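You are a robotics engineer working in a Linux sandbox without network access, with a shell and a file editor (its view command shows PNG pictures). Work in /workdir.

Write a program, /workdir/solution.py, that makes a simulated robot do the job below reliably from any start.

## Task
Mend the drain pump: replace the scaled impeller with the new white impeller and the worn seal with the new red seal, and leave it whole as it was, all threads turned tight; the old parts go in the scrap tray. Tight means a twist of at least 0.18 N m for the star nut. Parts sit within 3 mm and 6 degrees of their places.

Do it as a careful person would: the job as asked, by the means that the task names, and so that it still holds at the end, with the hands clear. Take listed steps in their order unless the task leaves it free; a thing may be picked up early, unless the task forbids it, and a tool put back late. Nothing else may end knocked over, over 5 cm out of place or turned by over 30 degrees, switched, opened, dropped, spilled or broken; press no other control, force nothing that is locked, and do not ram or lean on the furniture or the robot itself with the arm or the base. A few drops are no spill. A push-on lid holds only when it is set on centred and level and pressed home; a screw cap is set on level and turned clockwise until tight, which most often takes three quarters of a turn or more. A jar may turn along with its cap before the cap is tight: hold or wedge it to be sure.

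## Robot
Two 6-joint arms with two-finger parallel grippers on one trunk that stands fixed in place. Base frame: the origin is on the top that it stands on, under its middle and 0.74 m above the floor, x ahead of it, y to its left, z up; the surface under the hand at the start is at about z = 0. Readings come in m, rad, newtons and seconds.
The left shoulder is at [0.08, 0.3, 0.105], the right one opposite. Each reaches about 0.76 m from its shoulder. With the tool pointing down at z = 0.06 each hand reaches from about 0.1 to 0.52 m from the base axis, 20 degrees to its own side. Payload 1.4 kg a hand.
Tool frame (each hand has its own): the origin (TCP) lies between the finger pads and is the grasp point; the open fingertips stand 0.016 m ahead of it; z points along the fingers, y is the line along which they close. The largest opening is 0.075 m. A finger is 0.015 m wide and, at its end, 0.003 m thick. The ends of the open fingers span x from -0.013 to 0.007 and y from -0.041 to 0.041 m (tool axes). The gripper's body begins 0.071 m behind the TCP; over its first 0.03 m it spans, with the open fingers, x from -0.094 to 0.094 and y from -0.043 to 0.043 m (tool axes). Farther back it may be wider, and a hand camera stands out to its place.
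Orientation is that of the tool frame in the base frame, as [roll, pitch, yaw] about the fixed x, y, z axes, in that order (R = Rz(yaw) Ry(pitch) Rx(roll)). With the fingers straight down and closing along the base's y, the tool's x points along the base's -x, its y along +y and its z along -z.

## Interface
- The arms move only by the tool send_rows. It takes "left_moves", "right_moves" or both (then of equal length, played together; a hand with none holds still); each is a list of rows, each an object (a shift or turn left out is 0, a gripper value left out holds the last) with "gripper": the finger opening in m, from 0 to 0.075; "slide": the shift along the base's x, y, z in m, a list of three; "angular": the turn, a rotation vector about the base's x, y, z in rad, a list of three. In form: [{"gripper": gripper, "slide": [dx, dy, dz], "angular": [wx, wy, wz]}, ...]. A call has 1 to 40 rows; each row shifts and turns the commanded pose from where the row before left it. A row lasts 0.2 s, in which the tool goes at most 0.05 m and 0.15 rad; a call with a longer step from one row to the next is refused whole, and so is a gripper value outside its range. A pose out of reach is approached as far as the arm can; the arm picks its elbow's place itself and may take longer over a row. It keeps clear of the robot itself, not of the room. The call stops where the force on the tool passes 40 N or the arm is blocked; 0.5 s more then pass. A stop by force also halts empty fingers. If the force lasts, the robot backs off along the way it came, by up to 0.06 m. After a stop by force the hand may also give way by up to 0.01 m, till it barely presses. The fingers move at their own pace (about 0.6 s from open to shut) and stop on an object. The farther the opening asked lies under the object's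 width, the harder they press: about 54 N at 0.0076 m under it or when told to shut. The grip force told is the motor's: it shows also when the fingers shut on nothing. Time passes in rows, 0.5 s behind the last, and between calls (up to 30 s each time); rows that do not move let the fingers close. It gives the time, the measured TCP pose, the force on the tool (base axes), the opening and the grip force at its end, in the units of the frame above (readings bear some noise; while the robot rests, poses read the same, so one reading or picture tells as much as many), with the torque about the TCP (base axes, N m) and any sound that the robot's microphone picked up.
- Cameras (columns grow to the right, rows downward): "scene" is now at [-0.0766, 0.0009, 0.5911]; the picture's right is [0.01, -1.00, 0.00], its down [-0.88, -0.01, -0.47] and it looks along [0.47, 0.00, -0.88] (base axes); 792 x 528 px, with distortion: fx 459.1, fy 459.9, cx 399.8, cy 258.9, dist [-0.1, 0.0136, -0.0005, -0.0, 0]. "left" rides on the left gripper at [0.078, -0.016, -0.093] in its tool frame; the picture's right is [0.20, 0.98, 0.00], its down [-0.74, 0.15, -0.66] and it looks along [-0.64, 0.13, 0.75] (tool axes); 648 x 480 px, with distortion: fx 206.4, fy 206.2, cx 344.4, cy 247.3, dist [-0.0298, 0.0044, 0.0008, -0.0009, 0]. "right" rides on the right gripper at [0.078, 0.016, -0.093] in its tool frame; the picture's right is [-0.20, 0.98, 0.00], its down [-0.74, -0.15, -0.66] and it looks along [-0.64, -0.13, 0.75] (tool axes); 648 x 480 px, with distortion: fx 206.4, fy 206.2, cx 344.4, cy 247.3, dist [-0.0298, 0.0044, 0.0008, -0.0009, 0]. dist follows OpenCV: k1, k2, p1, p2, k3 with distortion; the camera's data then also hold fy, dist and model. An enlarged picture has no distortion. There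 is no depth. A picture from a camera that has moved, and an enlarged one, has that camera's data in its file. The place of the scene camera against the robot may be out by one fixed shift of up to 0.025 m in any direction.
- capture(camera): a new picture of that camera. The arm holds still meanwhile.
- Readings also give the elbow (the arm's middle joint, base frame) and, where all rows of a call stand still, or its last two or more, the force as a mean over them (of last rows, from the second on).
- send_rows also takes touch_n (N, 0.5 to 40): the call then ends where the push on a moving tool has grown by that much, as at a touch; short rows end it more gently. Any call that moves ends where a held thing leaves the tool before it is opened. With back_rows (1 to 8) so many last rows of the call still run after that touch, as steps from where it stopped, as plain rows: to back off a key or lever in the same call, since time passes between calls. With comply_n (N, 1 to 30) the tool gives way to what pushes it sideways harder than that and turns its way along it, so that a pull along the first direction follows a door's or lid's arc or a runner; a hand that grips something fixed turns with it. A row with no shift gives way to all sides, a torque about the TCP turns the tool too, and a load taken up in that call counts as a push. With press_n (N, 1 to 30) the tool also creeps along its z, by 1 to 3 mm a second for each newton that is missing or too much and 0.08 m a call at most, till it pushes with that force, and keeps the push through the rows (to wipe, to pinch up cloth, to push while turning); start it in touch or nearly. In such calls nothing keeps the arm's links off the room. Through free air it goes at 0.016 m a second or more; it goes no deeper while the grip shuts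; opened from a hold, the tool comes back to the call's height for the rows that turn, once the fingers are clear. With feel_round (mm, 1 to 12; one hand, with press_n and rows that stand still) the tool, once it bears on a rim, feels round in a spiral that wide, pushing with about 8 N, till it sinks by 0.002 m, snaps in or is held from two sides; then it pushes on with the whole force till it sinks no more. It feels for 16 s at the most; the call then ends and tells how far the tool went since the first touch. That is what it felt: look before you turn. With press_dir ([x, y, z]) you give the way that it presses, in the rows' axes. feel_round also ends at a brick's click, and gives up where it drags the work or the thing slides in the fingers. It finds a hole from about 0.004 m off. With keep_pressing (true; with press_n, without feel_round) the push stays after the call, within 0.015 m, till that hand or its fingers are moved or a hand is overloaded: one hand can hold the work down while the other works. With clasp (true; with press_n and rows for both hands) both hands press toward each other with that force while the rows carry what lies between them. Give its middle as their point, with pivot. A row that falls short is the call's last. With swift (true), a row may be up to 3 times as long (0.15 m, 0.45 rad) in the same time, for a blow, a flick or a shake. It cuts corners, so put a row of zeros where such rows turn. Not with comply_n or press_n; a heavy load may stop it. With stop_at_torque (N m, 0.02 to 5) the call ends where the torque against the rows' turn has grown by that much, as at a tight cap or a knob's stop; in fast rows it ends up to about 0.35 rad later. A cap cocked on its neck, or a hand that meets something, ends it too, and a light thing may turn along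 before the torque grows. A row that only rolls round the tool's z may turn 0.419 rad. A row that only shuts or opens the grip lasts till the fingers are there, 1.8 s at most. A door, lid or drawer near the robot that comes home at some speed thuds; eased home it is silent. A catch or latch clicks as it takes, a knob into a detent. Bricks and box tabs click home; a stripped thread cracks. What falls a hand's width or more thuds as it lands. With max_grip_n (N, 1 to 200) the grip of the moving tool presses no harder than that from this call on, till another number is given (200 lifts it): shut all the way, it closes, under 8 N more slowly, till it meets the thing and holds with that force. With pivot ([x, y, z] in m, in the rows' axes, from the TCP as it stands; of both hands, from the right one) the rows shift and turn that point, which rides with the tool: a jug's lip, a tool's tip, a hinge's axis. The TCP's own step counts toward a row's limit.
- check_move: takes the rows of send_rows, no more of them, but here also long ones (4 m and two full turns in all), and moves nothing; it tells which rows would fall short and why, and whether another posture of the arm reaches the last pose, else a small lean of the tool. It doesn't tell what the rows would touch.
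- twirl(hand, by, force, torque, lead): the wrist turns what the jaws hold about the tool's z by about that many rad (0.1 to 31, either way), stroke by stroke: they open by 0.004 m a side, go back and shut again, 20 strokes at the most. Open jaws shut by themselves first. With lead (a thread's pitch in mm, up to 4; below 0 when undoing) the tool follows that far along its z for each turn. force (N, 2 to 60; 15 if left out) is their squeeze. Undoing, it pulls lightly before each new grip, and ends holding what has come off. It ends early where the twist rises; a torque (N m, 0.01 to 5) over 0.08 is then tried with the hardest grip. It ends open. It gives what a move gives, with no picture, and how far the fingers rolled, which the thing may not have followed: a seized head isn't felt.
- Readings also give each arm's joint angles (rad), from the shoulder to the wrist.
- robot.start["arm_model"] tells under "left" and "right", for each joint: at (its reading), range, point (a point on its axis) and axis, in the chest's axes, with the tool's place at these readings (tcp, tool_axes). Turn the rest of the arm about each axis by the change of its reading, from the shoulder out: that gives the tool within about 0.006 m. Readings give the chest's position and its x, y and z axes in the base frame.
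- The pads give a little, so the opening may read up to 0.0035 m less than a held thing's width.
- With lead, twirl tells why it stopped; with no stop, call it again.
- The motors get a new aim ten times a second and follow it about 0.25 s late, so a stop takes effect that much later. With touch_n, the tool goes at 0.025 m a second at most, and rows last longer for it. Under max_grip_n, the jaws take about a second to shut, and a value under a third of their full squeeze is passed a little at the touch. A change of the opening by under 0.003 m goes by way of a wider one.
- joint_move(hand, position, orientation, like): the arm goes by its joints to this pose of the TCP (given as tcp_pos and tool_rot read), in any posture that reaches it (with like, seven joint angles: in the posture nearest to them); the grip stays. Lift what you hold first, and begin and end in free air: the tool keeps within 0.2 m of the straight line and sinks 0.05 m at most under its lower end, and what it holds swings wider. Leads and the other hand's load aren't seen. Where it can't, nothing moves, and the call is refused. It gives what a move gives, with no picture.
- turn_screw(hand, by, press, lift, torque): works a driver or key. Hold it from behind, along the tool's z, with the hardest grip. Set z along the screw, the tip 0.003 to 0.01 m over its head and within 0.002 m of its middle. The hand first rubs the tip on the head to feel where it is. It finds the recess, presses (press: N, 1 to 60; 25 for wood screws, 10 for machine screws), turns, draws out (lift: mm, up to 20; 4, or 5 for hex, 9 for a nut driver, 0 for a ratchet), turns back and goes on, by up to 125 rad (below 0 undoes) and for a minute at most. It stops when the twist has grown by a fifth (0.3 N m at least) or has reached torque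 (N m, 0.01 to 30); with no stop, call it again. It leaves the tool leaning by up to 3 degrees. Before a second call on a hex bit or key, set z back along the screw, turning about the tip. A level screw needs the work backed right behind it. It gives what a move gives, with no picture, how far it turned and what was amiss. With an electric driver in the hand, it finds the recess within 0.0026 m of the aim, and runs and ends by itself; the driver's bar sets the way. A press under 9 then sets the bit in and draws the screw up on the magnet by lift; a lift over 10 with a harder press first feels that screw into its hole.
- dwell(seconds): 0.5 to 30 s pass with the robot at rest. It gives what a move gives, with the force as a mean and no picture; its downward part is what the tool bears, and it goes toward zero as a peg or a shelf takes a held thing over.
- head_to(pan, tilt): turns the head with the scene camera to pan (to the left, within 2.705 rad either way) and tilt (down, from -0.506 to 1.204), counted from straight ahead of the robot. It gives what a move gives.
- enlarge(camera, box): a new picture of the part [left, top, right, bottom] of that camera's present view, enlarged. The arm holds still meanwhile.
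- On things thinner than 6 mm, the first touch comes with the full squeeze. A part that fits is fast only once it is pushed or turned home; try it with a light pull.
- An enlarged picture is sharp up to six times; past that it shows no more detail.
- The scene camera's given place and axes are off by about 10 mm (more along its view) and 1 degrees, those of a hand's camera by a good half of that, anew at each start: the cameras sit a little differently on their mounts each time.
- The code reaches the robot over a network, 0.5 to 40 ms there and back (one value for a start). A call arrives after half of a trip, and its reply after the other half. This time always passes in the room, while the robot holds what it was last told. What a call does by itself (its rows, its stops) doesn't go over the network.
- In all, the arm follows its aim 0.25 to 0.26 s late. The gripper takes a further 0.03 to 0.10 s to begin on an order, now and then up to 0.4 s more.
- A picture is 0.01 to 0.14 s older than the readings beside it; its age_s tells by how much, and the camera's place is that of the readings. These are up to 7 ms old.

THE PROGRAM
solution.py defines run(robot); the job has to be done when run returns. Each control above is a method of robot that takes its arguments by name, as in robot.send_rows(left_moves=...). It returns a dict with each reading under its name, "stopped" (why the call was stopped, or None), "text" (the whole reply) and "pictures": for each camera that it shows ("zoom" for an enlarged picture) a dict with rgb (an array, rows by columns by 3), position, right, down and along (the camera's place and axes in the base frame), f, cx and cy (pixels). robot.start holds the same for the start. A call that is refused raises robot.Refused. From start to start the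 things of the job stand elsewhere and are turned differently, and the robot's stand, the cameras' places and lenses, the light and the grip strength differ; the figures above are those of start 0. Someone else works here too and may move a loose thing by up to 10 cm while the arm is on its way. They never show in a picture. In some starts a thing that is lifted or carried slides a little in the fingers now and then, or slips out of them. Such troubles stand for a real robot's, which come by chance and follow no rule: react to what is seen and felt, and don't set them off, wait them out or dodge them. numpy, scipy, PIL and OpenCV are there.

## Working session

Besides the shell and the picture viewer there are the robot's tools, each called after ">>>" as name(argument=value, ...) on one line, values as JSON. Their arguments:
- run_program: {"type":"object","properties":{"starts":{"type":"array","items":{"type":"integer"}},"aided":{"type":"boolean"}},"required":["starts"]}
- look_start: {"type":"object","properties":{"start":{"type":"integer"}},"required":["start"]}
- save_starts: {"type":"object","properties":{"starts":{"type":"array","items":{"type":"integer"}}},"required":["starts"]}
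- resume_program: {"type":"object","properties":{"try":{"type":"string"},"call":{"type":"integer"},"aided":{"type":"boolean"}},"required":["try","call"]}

Start 0 reads:
clock: 0.0
left_tcp_pos: [0.3064, 0.2968, 0.1281]
left_tool_rot: [-3.136, -0.014, -3.14]
left_ft_force: [-0.3, -0.2, 0.2]
left_moment: [-0.01, 0.02, -0.04]
left_gripper_width: 0.0749
left_gripper_force: 0.1
left_joint angles: [0.007, 0.08, 0.0, 1.731, 1.342, 1.566, 0.009]
left_elbow: [0.101, 0.3001, 0.3679]
right_tcp_pos: [0.3985, -0.2966, 0.1196]
right_tool_rot: [3.136, -0.032, 3.138]
right_ft_force: [-0.3, 0.6, 0.1]
right_moment: [-0.01, 0.03, 0.0]
right_gripper_width: 0.0749
right_gripper_force: 0.1
right_joint angles: [0.007, 0.464, 0.0, 1.279, 1.429, 1.566, 0.009]
right_elbow: [0.198, -0.2991, 0.3409]
chest position: [0.0001, 0.0002, 0.1048]
chest axes: [[1.0, 0.0, 0.0], [0.0, 1.0, 0.0], [0.0, 0.0, 1.0]]
head pan, tilt: [0.01, 1.08]
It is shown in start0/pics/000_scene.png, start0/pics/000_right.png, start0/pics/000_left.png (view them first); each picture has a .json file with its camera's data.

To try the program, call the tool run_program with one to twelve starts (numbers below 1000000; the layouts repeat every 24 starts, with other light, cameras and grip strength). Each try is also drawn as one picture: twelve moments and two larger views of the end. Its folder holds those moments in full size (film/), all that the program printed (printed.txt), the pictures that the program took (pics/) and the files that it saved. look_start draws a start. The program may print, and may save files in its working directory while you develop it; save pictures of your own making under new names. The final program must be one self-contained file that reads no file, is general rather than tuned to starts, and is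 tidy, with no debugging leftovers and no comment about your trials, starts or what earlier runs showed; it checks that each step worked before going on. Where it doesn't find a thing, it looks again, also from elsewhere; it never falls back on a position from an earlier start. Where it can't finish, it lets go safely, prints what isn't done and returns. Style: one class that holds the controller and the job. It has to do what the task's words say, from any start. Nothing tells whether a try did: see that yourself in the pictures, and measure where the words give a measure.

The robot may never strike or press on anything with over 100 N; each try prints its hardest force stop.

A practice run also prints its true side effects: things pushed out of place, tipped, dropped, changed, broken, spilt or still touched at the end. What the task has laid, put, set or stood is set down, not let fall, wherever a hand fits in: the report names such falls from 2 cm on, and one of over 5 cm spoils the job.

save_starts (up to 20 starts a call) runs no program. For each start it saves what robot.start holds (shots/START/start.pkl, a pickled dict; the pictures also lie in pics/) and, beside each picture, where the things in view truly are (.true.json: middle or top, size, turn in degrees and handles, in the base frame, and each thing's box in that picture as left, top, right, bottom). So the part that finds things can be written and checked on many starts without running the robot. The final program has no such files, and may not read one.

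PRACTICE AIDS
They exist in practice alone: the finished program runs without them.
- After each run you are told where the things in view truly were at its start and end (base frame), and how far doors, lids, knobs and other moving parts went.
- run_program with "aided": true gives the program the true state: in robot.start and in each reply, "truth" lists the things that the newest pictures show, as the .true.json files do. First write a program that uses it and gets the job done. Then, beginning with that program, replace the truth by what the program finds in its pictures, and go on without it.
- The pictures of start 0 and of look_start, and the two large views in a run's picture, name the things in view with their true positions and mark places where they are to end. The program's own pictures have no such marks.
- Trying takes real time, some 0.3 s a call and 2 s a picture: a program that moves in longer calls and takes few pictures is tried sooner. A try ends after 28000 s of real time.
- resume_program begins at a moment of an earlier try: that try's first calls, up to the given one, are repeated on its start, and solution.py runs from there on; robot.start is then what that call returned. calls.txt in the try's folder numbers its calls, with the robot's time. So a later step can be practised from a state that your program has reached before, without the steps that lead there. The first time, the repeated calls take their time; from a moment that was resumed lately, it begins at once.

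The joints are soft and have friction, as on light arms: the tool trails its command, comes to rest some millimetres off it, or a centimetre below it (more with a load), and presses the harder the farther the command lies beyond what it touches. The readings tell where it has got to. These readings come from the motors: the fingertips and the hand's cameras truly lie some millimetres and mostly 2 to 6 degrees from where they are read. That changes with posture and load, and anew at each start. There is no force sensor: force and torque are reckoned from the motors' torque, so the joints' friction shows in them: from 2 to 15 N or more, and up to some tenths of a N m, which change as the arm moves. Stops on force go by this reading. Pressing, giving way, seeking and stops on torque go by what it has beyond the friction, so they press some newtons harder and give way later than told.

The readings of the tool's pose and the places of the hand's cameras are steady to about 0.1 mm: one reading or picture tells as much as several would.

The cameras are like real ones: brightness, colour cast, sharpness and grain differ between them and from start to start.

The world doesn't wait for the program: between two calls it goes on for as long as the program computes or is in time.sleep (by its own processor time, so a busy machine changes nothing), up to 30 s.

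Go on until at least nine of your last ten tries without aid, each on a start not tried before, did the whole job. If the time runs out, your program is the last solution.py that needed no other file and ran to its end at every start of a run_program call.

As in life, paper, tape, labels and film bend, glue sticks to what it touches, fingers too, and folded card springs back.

```bash
cd /workdir; ls -laR . | head -60; cat start0/pics/*.json; nproc; free -g; python3 -c "import cv2, scipy, numpy; print(cv2.__version__, scipy.__version__, numpy.__version__)"
```

```text
.:
total 16
drwxr-xr-x  4 agent agent 4096 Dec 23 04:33 .
drwxr-xr-x 22 root  root  4096 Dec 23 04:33 ..
drwxr-xr-x  2 agent agent 4096 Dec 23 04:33 pics
drwxr-xr-x  3 agent agent 4096 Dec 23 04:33 start0

./pics:
total 8
drwxr-xr-x 2 agent agent 4096 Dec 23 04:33 .
drwxr-xr-x 4 agent agent 4096 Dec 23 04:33 ..

./start0:
total 12
drwxr-xr-x 3 agent agent 4096 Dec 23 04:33 .
drwxr-xr-x 4 agent agent 4096 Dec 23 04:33 ..
drwxr-xr-x 2 agent agent 4096 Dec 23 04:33 pics

./start0/pics:
total 1352
drwxr-xr-x 2 agent agent   4096 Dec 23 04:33 .
drwxr-xr-x 3 agent agent   4096 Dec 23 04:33 ..
-rw-r--r-- 1 agent agent    278 Jan  1  1970 000_left.json
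-rw-r--r-- 1 agent agent 380222 Jan  1  1970 000_left.png
-rw-r--r-- 1 agent agent    280 Jan  1  1970 000_right.json
-rw-r--r-- 1 agent agent 438892 Jan  1  1970 000_right.png
-rw-r--r-- 1 agent agent    273 Jan  1  1970 000_scene.json
-rw-r--r-- 1 agent agent 539586 Jan  1  1970 000_scene.png
{"position": [0.2291, 0.2805, 0.2234], "right": [-0.2045, 0.9788, -0.0016], "down": [0.7472, 0.1572, 0.6458], "along": [0.6324, 0.1309, -0.7635], "f": 206.4, "cx": 344.4, "cy": 247.3, "fy": 206.2, "dist": [-0.0298, 0.0044, 0.0008, -0.0009, 0], "model": "radial", "age_s": 0.041}{"position": [0.3244, -0.2809, 0.2152], "right": [0.2058, 0.9786, -0.0013], "down": [0.7581, -0.1586, 0.6325], "along": [0.6187, -0.1311, -0.7745], "f": 206.4, "cx": 344.4, "cy": 247.3, "fy": 206.2, "dist": [-0.0298, 0.0044, 0.0008, -0.0009, 0], "model": "radial", "age_s": 0.018}{"position": [-0.0766, 0.0009, 0.5911], "right": [0.0101, -0.9999, 0.0], "down": [-0.8819, -0.0089, -0.4714], "along": [0.4713, 0.0048, -0.8819], "f": 459.1, "cx": 399.8, "cy": 258.9, "fy": 459.9, "dist": [-0.1, 0.0136, -0.0005, -0.0, 0], "model": "radial", "age_s": 0.041}2
               total        used        free      shared  buff/cache   available
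Mem:               3           0           3           0           0           3
Swap:              0           0           0
4.12.0 1.16.1 2.3.5
```

View /workdir/start0/pics/000_scene.png

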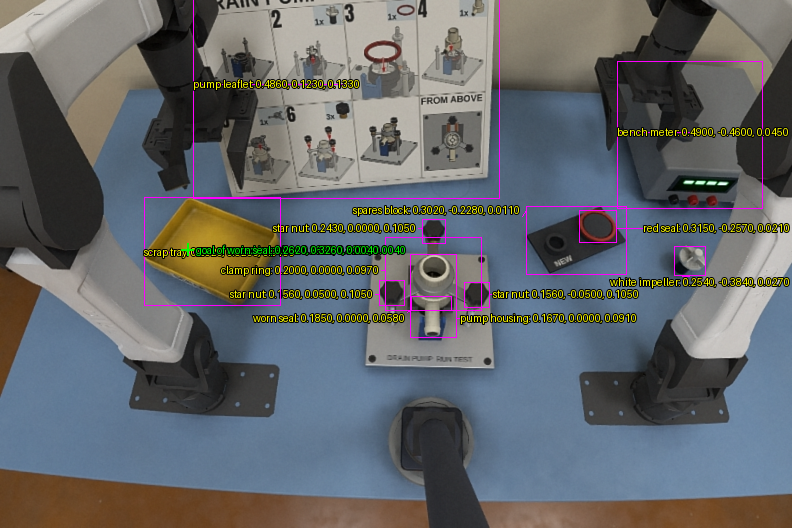

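View /workdir/start0/pics/000_right.png

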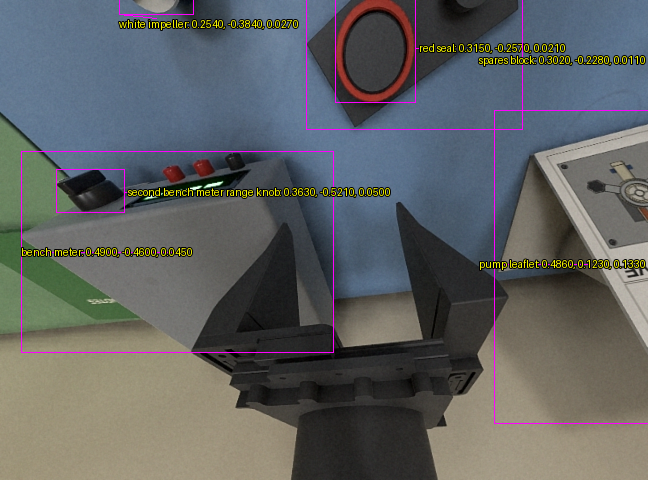

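View /workdir/start0/pics/000_left.png

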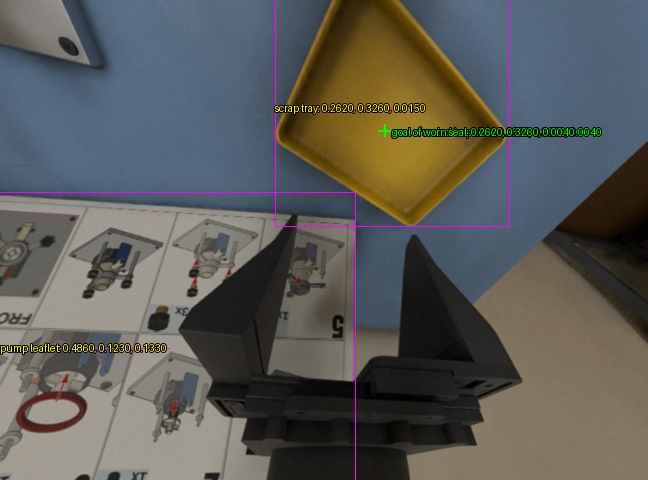

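>>> save_starts(starts=[0,1,2,3,4,5,6,7,8,9,10,11,12,13,14,15,16,17,18,19])

```text
shots/0: start.pkl, pics/000_scene.true.json, pics/000_right.true.json, pics/000_left.true.json
shots/1: start.pkl, pics/000_scene.true.json, pics/000_right.true.json, pics/000_left.true.json
shots/2: start.pkl, pics/000_scene.true.json, pics/000_right.true.json, pics/000_left.true.json
shots/3: start.pkl, pics/000_scene.true.json, pics/000_right.true.json, pics/000_left.true.json
shots/4: start.pkl, pics/000_scene.true.json, pics/000_right.true.json, pics/000_left.true.json
shots/5: start.pkl, pics/000_scene.true.json, pics/000_right.true.json, pics/000_left.true.json
shots/6: start.pkl, pics/000_scene.true.json, pics/000_right.true.json, pics/000_left.true.json
shots/7: start.pkl, pics/000_scene.true.json, pics/000_right.true.json, pics/000_left.true.json
shots/8: start.pkl, pics/000_scene.true.json, pics/000_right.true.json, pics/000_left.true.json
shots/9: start.pkl, pics/000_scene.true.json, pics/000_right.true.json, pics/000_left.true.json
shots/10: start.pkl, pics/000_scene.true.json, pics/000_right.true.json, pics/000_left.true.json
shots/11: start.pkl, pics/000_scene.true.json, pics/000_right.true.json, pics/000_left.true.json
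shots/12: start.pkl, pics/000_scene.true.json, pics/000_right.true.json, pics/000_left.true.json
shots/13: start.pkl, pics/000_scene.true.json, pics/000_right.true.json, pics/000_left.true.json
shots/14: start.pkl, pics/000_scene.true.json, pics/000_right.true.json, pics/000_left.true.json
shots/15: start.pkl, pics/000_scene.true.json, pics/000_right.true.json, pics/000_left.true.json
shots/16: start.pkl, pics/000_scene.true.json, pics/000_right.true.json, pics/000_left.true.json
shots/17: start.pkl, pics/000_scene.true.json, pics/000_right.true.json, pics/000_left.true.json
shots/18: start.pkl, pics/000_scene.true.json, pics/000_right.true.json, pics/000_left.true.json
shots/19: start.pkl, pics/000_scene.true.json, pics/000_right.true.json, pics/000_left.true.json
```

>>> save_starts(starts=[20,21,22,23])

```text
shots/20: start.pkl, pics/000_scene.true.json, pics/000_right.true.json, pics/000_left.true.json
shots/21: start.pkl, pics/000_scene.true.json, pics/000_right.true.json, pics/000_left.true.json
shots/22: start.pkl, pics/000_scene.true.json, pics/000_right.true.json, pics/000_left.true.json
shots/23: start.pkl, pics/000_scene.true.json, pics/000_right.true.json, pics/000_left.true.json
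```

```bash
cd /workdir; ls shots/0 shots/0/pics; cat shots/0/pics/000_scene.true.json; echo; python3 -c "
import pickle
d=pickle.load(open('shots/0/start.pkl','rb'))
for k,v in d.items():
    if k=='pictures':
        for c,p in v.items(): print(c,{a:(b if a!='rgb' else b.shape) for a,b in p.items()})
    else: print(k,':',v)
"
```

```text
shots/0:
pics
start.pkl

shots/0/pics:
000_left.json
000_left.png
000_left.true.json
000_right.json
000_right.png
000_right.true.json
000_scene.json
000_scene.png
000_scene.true.json
{"time_s": 0.0, "things": [{"name": "white impeller", "centre": [0.254, -0.384, 0.027], "size": [0.038, 0.038, 0.054], "yaw": 33.0, "tilt": 0, "foot_top_z": [0.0, 0.054], "box": [674, 246, 705, 275]}, {"name": "red seal", "centre": [0.315, -0.257, 0.021], "size": [0.057, 0.057, 0.005], "yaw": -66.0, "tilt": 0, "foot_top_z": [0.018, 0.023], "box": [579, 210, 616, 242]}, {"name": "pump housing", "centre": [0.167, 0.0, 0.091], "size": [0.057, 0.094, 0.061], "yaw": -90.0, "tilt": 0, "foot_top_z": [0.061, 0.122], "box": [410, 254, 456, 337]}, {"name": "clamp ring", "centre": [0.2, 0.0, 0.097], "size": [0.12, 0.107, 0.018], "yaw": -90.0, "tilt": 0, "foot_top_z": [0.088, 0.106], "box": [385, 237, 481, 310]}, {"name": "star nut", "centre": [0.243, 0.0, 0.105], "size": [0.026, 0.026, 0.026], "yaw": -90.0, "tilt": 0, "foot_top_z": [0.092, 0.118], "box": [422, 219, 445, 243]}, {"name": "star nut", "centre": [0.156, 0.05, 0.105], "size": [0.026, 0.026, 0.026], "yaw": -90.0, "tilt": 0, "foot_top_z": [0.092, 0.118], "box": [379, 280, 404, 305]}, {"name": "star nut", "centre": [0.156, -0.05, 0.105], "size": [0.026, 0.026, 0.026], "yaw": -90.0, "tilt": 0, "foot_top_z": [0.092, 0.118], "box": [464, 282, 489, 307]}, {"name": "worn seal", "centre": [0.185, 0.0, 0.058], "size":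 [0.057, 0.057, 0.005], "yaw": -90.0, "tilt": 0, "foot_top_z": [0.056, 0.061], "box": [411, 296, 451, 310]}, {"name": "scrap", "top": [0.262, 0.326, 0.004], "size": [0.164, 0.114], "yaw": -112.0}, {"name": "scrap tray", "centre": [0.262, 0.326, 0.015], "size": [0.17, 0.12, 0.03], "yaw": -112.0, "tilt": 0, "foot_top_z": [0.0, 0.03], "box": [144, 197, 280, 305]}, {"name": "spares block", "centre": [0.302, -0.228, 0.011], "size": [0.14, 0.07, 0.022], "yaw": -66.0, "tilt": 0, "foot_top_z": [0.0, 0.022], "box": [526, 206, 626, 274]}, {"name": "bench meter", "centre": [0.49, -0.46, 0.045], "size": [0.22, 0.259, 0.09], "yaw": -90.0, "tilt": 0, "foot_top_z": [0.0, 0.09], "box": [617, 61, 762, 208]}, {"name": "second bench meter range knob", "centre": [0.363, -0.521, 0.05], "handles": [[0.364, -0.521, 0.05]], "moves": "turns", "axis": [1.0, 0.0, 0.0], "pivot": [0.374, -0.521, 0.05], "now": 0.0, "shut_open": [0.0, 180.0]}, {"name": "pump leaflet", "centre": [0.486, 0.123, 0.133], "size": [0.42, 0.193, 0.265], "yaw": -83.0, "tilt": 0, "foot_top_z": [0.0, 0.265], "box": [193, -29, 499, 198]}]}
stopped : None
text : clock: 0.0
left_tcp_pos: [0.3064, 0.2968, 0.1281]
left_tool_rot: [-3.136, -0.014, -3.14]
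left_ft_force: [-0.3, -0.2, 0.2]
left_moment: [-0.01, 0.02, -0.04]
left_gripper_width: 0.0749
left_gripper_force: 0.1
left_joint angles: [0.007, 0.08, 0.0, 1.731, 1.342, 1.566, 0.009]
left_elbow: [0.101, 0.3001, 0.3679]
right_tcp_pos: [0.3985, -0.2966, 0.1196]
right_tool_rot: [3.136, -0.032, 3.138]
right_ft_force: [-0.3, 0.6, 0.1]
right_moment: [-0.01, 0.03, 0.0]
right_gripper_width: 0.0749
right_gripper_force: 0.1
right_joint angles: [0.007, 0.464, 0.0, 1.279, 1.429, 1.566, 0.009]
right_elbow: [0.198, -0.2991, 0.3409]
chest position: [0.0001, 0.0002, 0.1048]
chest axes: [[1.0, 0.0, 0.0], [0.0, 1.0, 0.0], [0.0, 0.0, 1.0]]
head pan, tilt: [0.01, 1.08]
clock : 0.0
left_tcp_pos : [0.3064, 0.2968, 0.1281]
left_tool_rot : [-3.136, -0.014, -3.14]
left_ft_force : [-0.3, -0.2, 0.2]
left_moment : [-0.01, 0.02, -0.04]
left_gripper_width : 0.0749
left_gripper_force : 0.1
left_joint angles : [0.007, 0.08, 0.0, 1.731, 1.342, 1.566, 0.009]
left_elbow : [0.101, 0.3001, 0.3679]
right_tcp_pos : [0.3985, -0.2966, 0.1196]
right_tool_rot : [3.136, -0.032, 3.138]
right_ft_force : [-0.3, 0.6, 0.1]
right_moment : [-0.01, 0.03, 0.0]
right_gripper_width : 0.0749
right_gripper_force : 0.1
right_joint angles : [0.007, 0.464, 0.0, 1.279, 1.429, 1.566, 0.009]
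right_elbow : [0.198, -0.2991, 0.3409]
chest position : [0.0001, 0.0002, 0.1048]
chest axes : [[1.0, 0.0, 0.0], [0.0, 1.0, 0.0], [0.0, 0.0, 1.0]]
head pan, tilt : [0.01, 1.08]
scene {'position': array([-0.0766,  0.0009,  0.5911]), 'right': array([ 0.0101, -0.9999,  0.    ]), 'down': array([-0.8819, -0.0089, -0.4714]), 'along': array([ 0.4713,  0.0048, -0.8819]), 'f': 459.1, 'cx': 399.8, 'cy': 258.9, 'fy': 459.9, 'dist': array([-0.1   ,  0.0136, -0.0005, -0.    ,  0.    ]), 'model': 'radial', 'age_s': 0.041, 'rgb': (528, 792, 3)}
right {'position': array([ 0.3244, -0.2809,  0.2152]), 'right': array([ 0.2058,  0.9786, -0.0013]), 'down': array([ 0.7581, -0.1586,  0.6325]), 'along': array([ 0.6187, -0.1311, -0.7745]), 'f': 206.4, 'cx': 344.4, 'cy': 247.3, 'fy': 206.2, 'dist': array([-0.0298,  0.0044,  0.0008, -0.0009,  0.    ]), 'model': 'radial', 'age_s': 0.018, 'rgb': (480, 648, 3)}
left {'position': array([0.2291, 0.2805, 0.2234]), 'right': array([-0.2045,  0.9788, -0.0016]), 'down': array([0.7472, 0.1572, 0.6458]), 'along': array([ 0.6324,  0.1309, -0.7635]), 'f': 206.4, 'cx': 344.4, 'cy': 247.3, 'fy': 206.2, 'dist': array([-0.0298,  0.0044,  0.0008, -0.0009,  0.    ]), 'model': 'radial', 'age_s': 0.041, 'rgb': (480, 648, 3)}
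arm_model : {'left': {'at': [0.00733, 0.08046, 0.0, 1.73137, 1.34286, 1.56573, 0.00873], 'range': [[-2.58309, 3.01942], [-1.53589, 2.05949], [0.0, 0.0], [0.03491, 3.05433], [-1.53589, 1.53589], [0.03491, 3.10669], [-2.05949, 2.05949]], 'point': [[0.06, 0.3, -0.0409], [0.08, 0.2998, 0.0], [0.08, 0.2998, 0.0], [0.1012, 0.2997, 0.2632], [0.3534, 0.2978, 0.263], [0.392, 0.2975, 0.1885], [0.352, 0.2977, 0.1537]], 'axis': [[0.0, 0.0, -1.0], [0.0074, 1.0, 0.0], [0.0, 0.0, 0.0], [0.0074, 1.0, 0.0], [0.0074, 1.0, 0.0], [0.9999, -0.0074, -0.0131], [0.0131, 0.005, 0.9999]], 'slides': [False, False, False, False, False, False, False], 'tcp': [0.3063, 0.2969, 0.0233], 'tool_axes': [[-0.9999, -0.0013, 0.0131], [-0.0014, 1.0, -0.005], [-0.0131, -0.005, -0.9999]]}, 'right': {'at': [0.00646, 0.46373, 0.0, 1.27898, 1.4296, 1.56556, 0.00925], 'range': [[-2.58309, 3.01942], [-1.53589, 2.05949], [0.0, 0.0], [0.03491, 3.05433], [-1.53589, 1.53589], [0.03491, 3.10669], [-2.05949, 2.05949]], 'point': [[0.06, -0.3, -0.0409], [0.08, -0.2998, 0.0], [0.08, -0.2998, 0.0], [0.1981, -0.2991, 0.2361], [0.4497, -0.2975, 0.2534], [0.487, -0.2973, 0.1782], [0.4464, -0.2973, 0.1441]], 'axis': [[0.0, 0.0, 1.0], [-0.0064, 1.0, 0.0], [0.0, 0.0, 0.0], [-0.0064, 1.0, 0.0], [-0.0064, 1.0, 0.0], [-0.9995, -0.0064, 0.0307], [-0.0308, 0.005, -0.9995]], 'slides': [False, False, False, False, False, False, False], 'tcp': [0.3984, -0.2966, 0.0145], 'tool_axes': [[-0.9995, 0.0029, 0.0308], [0.0031, 1.0, 0.0049], [-0.0308, 0.005, -0.9995]]}}
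```

```bash
cd /workdir; mkdir -p v; python3 -c "
from PIL import Image
for part in range(2):
    W=Image.new('RGB',(3*660,4*440))
    for i in range(12):
        im=Image.open(f'shots/{part*12+i}/pics/000_scene.png').resize((660,440))
        W.paste(im,((i%3)*660,(i//3)*440))
    W.save(f'v/m{part}.png')
"
```

```text
(no output)
```

View /workdir/v/m0.png

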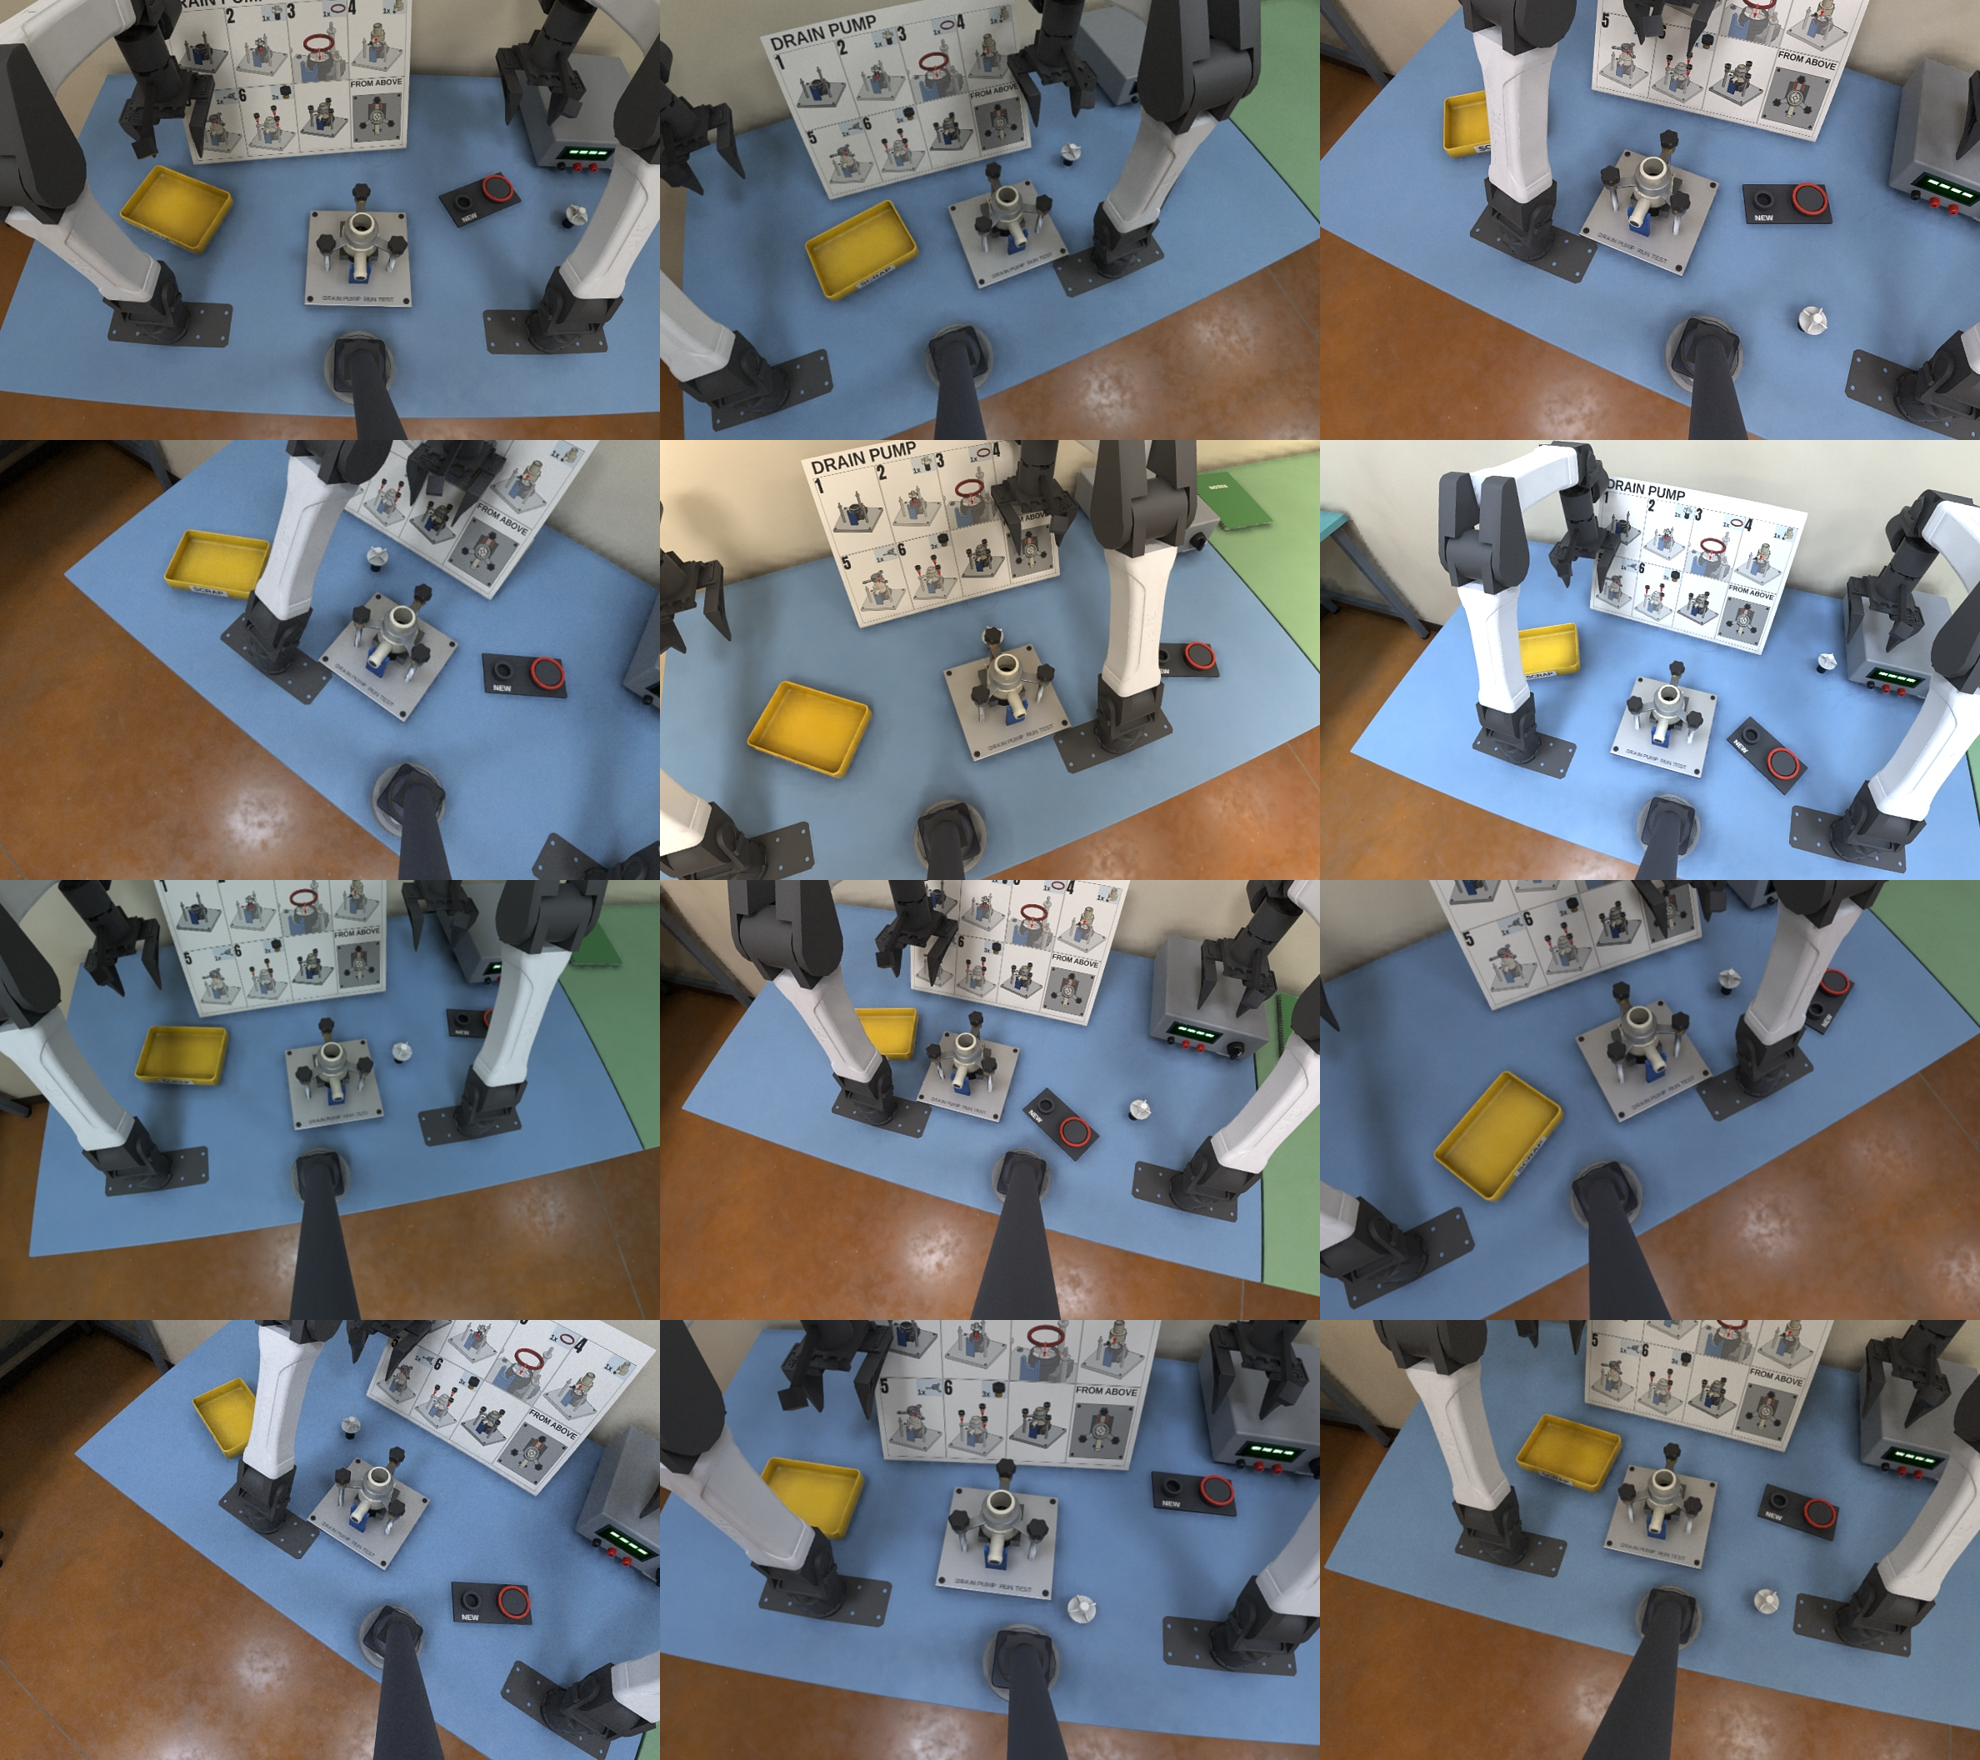

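View /workdir/v/m1.png

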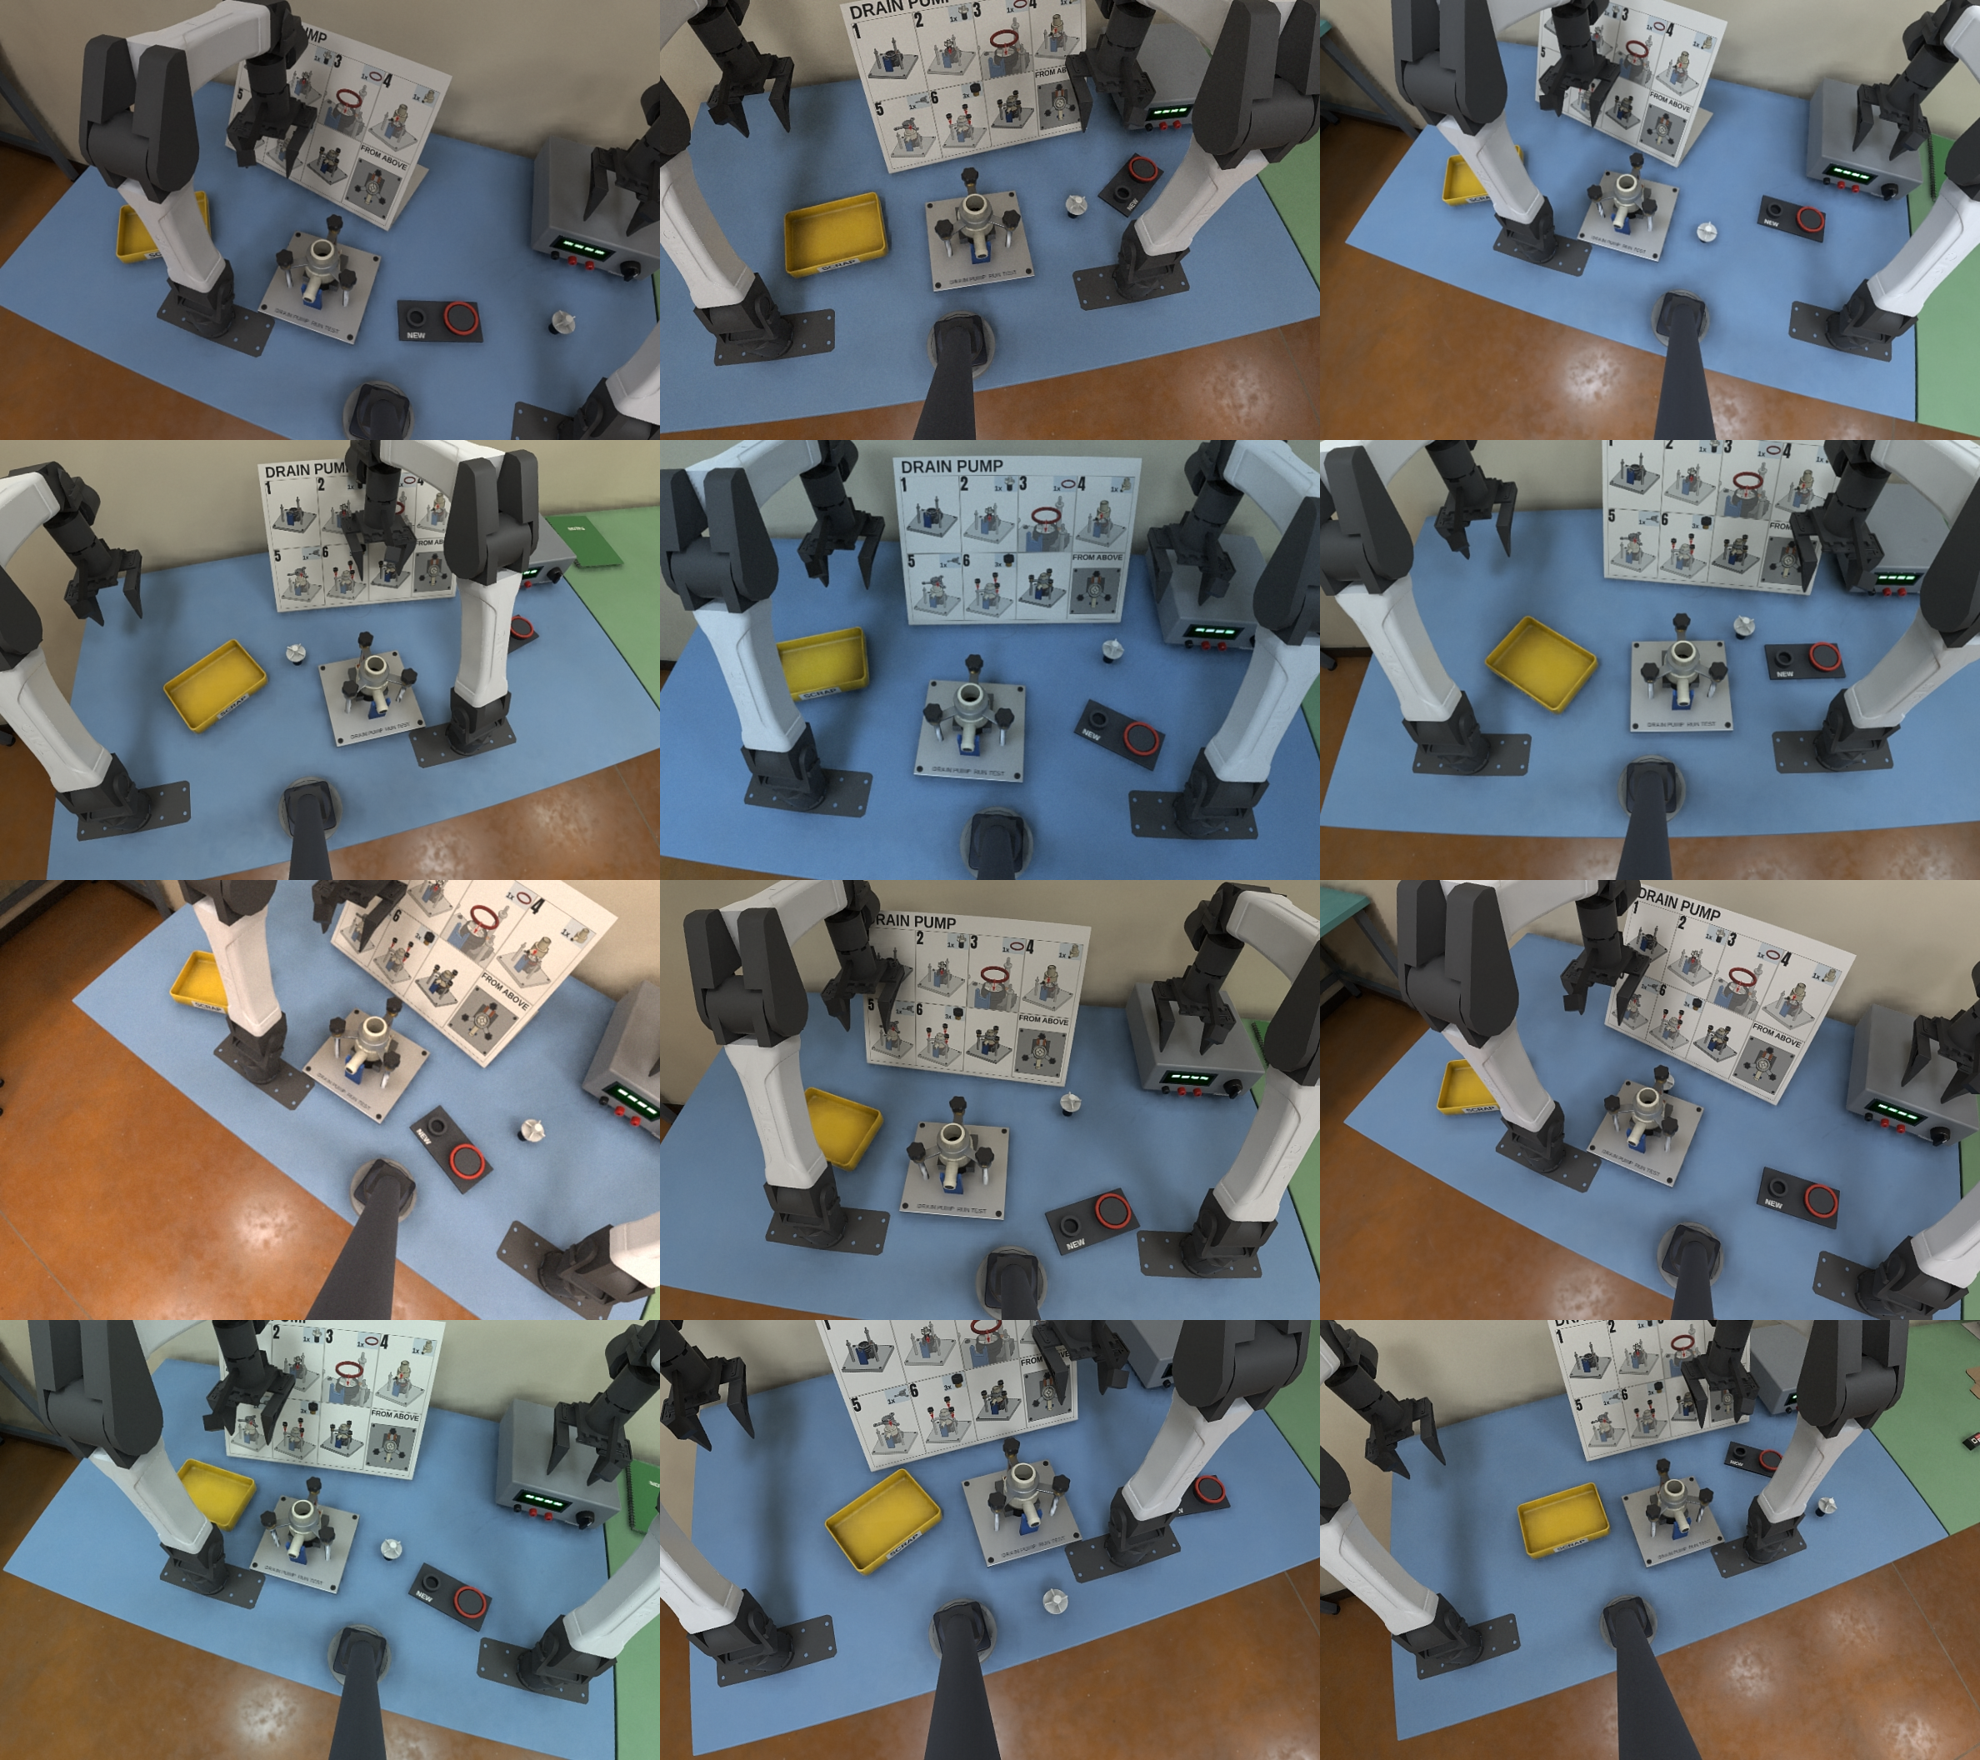

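```bash
cd /workdir; python3 -c "
import json,pickle
for s in range(24):
    T={}
    for c in ['scene','left','right']:
        for t in json.load(open(f'shots/{s}/pics/000_{c}.true.json'))['things']:
            p=t.get('centre',t.get('top'))
            T[(t['name'],tuple(p))]=t
    out=[]
    for (n,p),t in T.items():
        if n in('white impeller','red seal','pump housing','worn seal','scrap tray','spares block','pump leaflet'):
            out.append('%s %s %d'%(n.split()[-1][:4],' '.join('%d'%(x*1000) for x in p),t['yaw']))
    print(s,' | '.join(out))
    print('    ',[ (n,p[:2]) for (n,p),t in T.items() if n not in ('white impeller','red seal','pump housing','worn seal','scrap tray','spares block','pump leaflet','scrap','star nut','clamp ring')])
"
```

```text
0 impe 254 -384 27 33 | seal 315 -257 21 -66 | hous 167 0 91 -90 | seal 185 0 58 -90 | tray 262 326 15 -112 | bloc 302 -228 11 -66 | leaf 486 123 133 -83
     [('bench meter', (0.49, -0.46)), ('second bench meter range knob', (0.363, -0.521))]
1 impe 279 -328 27 86 | seal 188 -499 21 -57 | hous 167 -150 91 -90 | bloc 170 -472 11 -57 | leaf 450 -70 133 -94 | tray 236 103 15 -79
     [('bench meter', (0.49, -0.61)), ('second bench meter range knob', (0.363, -0.671))]
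2 impe 98 -123 27 -106 | seal 290 -78 21 -67 | hous 167 150 91 -90 | seal 185 150 58 -90 | leaf 488 155 133 -83 | bloc 277 -48 11 -67 | tray 230 477 15 -54
     [('second bench meter range knob', (0.363, -0.371)), ('bench meter', (0.49, -0.31)), ('notebook', (0.505, -0.594))]
3 impe 313 270 27 -107 | seal 305 -81 21 -57 | hous 167 150 91 -90 | seal 185 150 58 -90 | leaf 486 270 133 -92 | bloc 288 -54 11 -57 | tray 133 499 15 -63
     [('second bench meter range knob', (0.363, -0.37)), ('bench meter', (0.49, -0.31)), ('notebook', (0.505, -0.594))]
4 impe 289 -167 27 -168 | seal 131 -517 21 -111 | hous 167 -150 91 -90 | seal 185 -150 58 -90 | leaf 505 -152 133 -91 | tray 234 171 15 -126 | bloc 143 -487 11 -111
     [('bench meter', (0.49, -0.61)), ('second bench meter range knob', (0.363, -0.671))]
5 impe 393 -246 27 154 | seal 156 -172 21 -123 | hous 167 50 91 -90 | tray 260 360 15 -64 | leaf 503 92 133 -94 | bloc 173 -145 11 -123
     [('bench meter', (0.49, -0.41)), ('second bench meter range knob', (0.363, -0.471)), ('notebook', (0.505, -0.694))]
6 impe 211 -193 27 50 | seal 262 -423 21 -102 | hous 167 -50 91 -90 | tray 288 243 15 -103 | bloc 269 -392 11 -102 | leaf 482 4 133 -90
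     [('bench meter', (0.49, -0.51)), ('second bench meter range knob', (0.363, -0.571))]
7 impe 182 -186 27 -109 | seal 112 -76 21 -121 | hous 167 150 91 -90 | tray 217 376 15 -75 | leaf 462 148 133 -90 | bloc 128 -49 11 -121
     [('second bench meter range knob', (0.363, -0.371)), ('bench meter', (0.49, -0.31)), ('notebook', (0.505, -0.594))]
8 impe 232 -350 27 138 | seal 148 -530 21 -64 | hous 167 -150 91 -90 | seal 185 -150 58 -90 | leaf 472 -174 133 -94 | bloc 134 -501 11 -64 | tray 162 104 15 -62
     [('bench meter', (0.49, -0.61)), ('second bench meter range knob', (0.363, -0.671))]
9 impe 308 279 27 97 | seal 171 -149 21 -59 | hous 167 150 91 -90 | seal 185 150 58 -90 | leaf 509 97 133 -92 | tray 198 503 15 -112 | bloc 154 -122 11 -59
     [('second bench meter range knob', (0.363, -0.371)), ('bench meter', (0.49, -0.31)), ('notebook', (0.505, -0.594))]
10 impe 81 -75 27 -155 | seal 310 -295 21 -89 | hous 167 50 91 -90 | seal 185 50 58 -90 | bloc 309 -263 11 -89 | tray 212 377 15 -93 | leaf 419 65 133 -86
     [('bench meter', (0.49, -0.41)), ('second bench meter range knob', (0.363, -0.471)), ('notebook', (0.505, -0.694))]
11 impe 59 -143 27 -34 | seal 240 -222 21 -97 | hous 167 50 91 -90 | seal 185 50 58 -90 | tray 264 251 15 -98 | bloc 244 -190 11 -97 | leaf 478 51 133 -94
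     [('bench meter', (0.49, -0.41)), ('second bench meter range knob', (0.363, -0.471)), ('notebook', (0.505, -0.694))]
12 impe 232 -255 27 -52 | seal 192 -91 21 -73 | hous 167 150 91 -90 | seal 185 150 58 -90 | leaf 470 250 133 -104 | tray 185 476 15 -57 | bloc 182 -60 11 -73
     [('second bench meter range knob', (0.363, -0.371)), ('bench meter', (0.49, -0.31)), ('notebook', (0.505, -0.594))]
13 impe 204 -233 27 120 | seal 269 -392 21 -52 | hous 167 -50 91 -90 | seal 185 -50 58 -90 | bloc 250 -367 11 -52 | tray 224 197 15 -83 | leaf 467 -97 133 -83
     [('second bench meter range knob', (0.363, -0.571)), ('bench meter', (0.49, -0.51))]
14 impe 171 -10 27 178 | seal 265 -214 21 -92 | hous 167 150 91 -90 | leaf 464 264 133 -104 | bloc 266 -182 11 -92 | tray 175 494 15 -64
     [('second bench meter range knob', (0.363, -0.371)), ('bench meter', (0.49, -0.31)), ('notebook', (0.505, -0.594))]
15 impe 289 -27 27 -131 | seal 256 -524 21 -75 | hous 167 -150 91 -90 | leaf 498 -223 133 -96 | tray 264 138 15 -61 | bloc 248 -493 11 -75
     [('bench meter', (0.49, -0.61))]
16 impe 337 -190 27 72 | seal 174 -225 21 -115 | hous 167 50 91 -90 | seal 185 50 58 -90 | tray 278 341 15 -72 | bloc 188 -196 11 -115 | leaf 502 -4 133 -85
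     [('bench meter', (0.49, -0.41)), ('second bench meter range knob', (0.363, -0.471)), ('notebook', (0.505, -0.694))]
17 impe 281 -170 27 27 | seal 225 -313 21 -89 | hous 167 -50 91 -90 | seal 185 -50 58 -90 | bloc 225 -281 11 -89 | tray 220 195 15 -123 | leaf 492 -125 133 -97
     [('second bench meter range knob', (0.363, -0.571)), ('bench meter', (0.49, -0.51))]
18 impe 228 -150 27 -4 | seal 123 -86 21 -109 | hous 167 150 91 -90 | leaf 435 156 133 -100 | tray 149 489 15 -69 | bloc 133 -56 11 -109
     [('second bench meter range knob', (0.363, -0.371)), ('bench meter', (0.49, -0.31)), ('notebook', (0.505, -0.594))]
19 impe 314 -96 27 -84 | seal 118 -159 21 -68 | hous 167 100 91 -90 | seal 185 100 58 -90 | leaf 484 110 133 -94 | tray 235 350 15 -106 | bloc 107 -129 11 -68
     [('bench meter', (0.49, -0.36)), ('second bench meter range knob', (0.363, -0.421)), ('notebook', (0.505, -0.644))]
20 impe 276 155 27 -97 | seal 168 -179 21 -87 | hous 167 150 91 -90 | leaf 454 129 133 -97 | bloc 166 -147 11 -87 | tray 135 499 15 -60
     [('second bench meter range knob', (0.363, -0.371)), ('bench meter', (0.49, -0.31)), ('notebook', (0.505, -0.594))]
21 impe 198 -10 27 51 | seal 144 -167 21 -104 | hous 167 150 91 -90 | tray 222 382 15 -95 | leaf 456 199 133 -83 | bloc 152 -136 11 -104
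     [('second bench meter range knob', (0.363, -0.371)), ('bench meter', (0.49, -0.31)), ('notebook', (0.505, -0.594))]
22 impe 4 -147 27 3 | seal 115 -498 21 -97 | hous 167 -150 91 -90 | seal 185 -150 58 -90 | leaf 437 -118 133 -90 | bloc 118 -466 11 -97 | tray 226 83 15 -66
     [('bench meter', (0.49, -0.61)), ('second bench meter range knob', (0.363, -0.671))]
23 impe 90 -469 27 122 | seal 243 -421 21 -128 | hous 167 -150 91 -90 | bloc 263 -396 11 -128 | leaf 479 -229 133 -91 | tray 247 64 15 -89
     [('bench meter', (0.49, -0.61)), ('second bench meter range knob', (0.363, -0.671))]
```

```bash
cd /workdir; cat > solution.py <<'EOF'
import numpy as np, pickle
def run(robot):
    print([m for m in dir(robot) if not m.startswith('_')])
    print(robot.start.get('truth'))
    for box in ([270,10,590,230],[280,40,430,140],[420,40,570,140],[280,130,430,230],[420,130,570,230],[305,250,440,410],[490,300,610,400],[510,230,580,280]):
        r=robot.enlarge(camera='scene',box=box)
        p=r['pictures']['zoom']
        print({k:(v if k!='rgb' else v.shape) for k,v in p.items()})
        print(r['text'])
EOF
```

```text
(no output)
```

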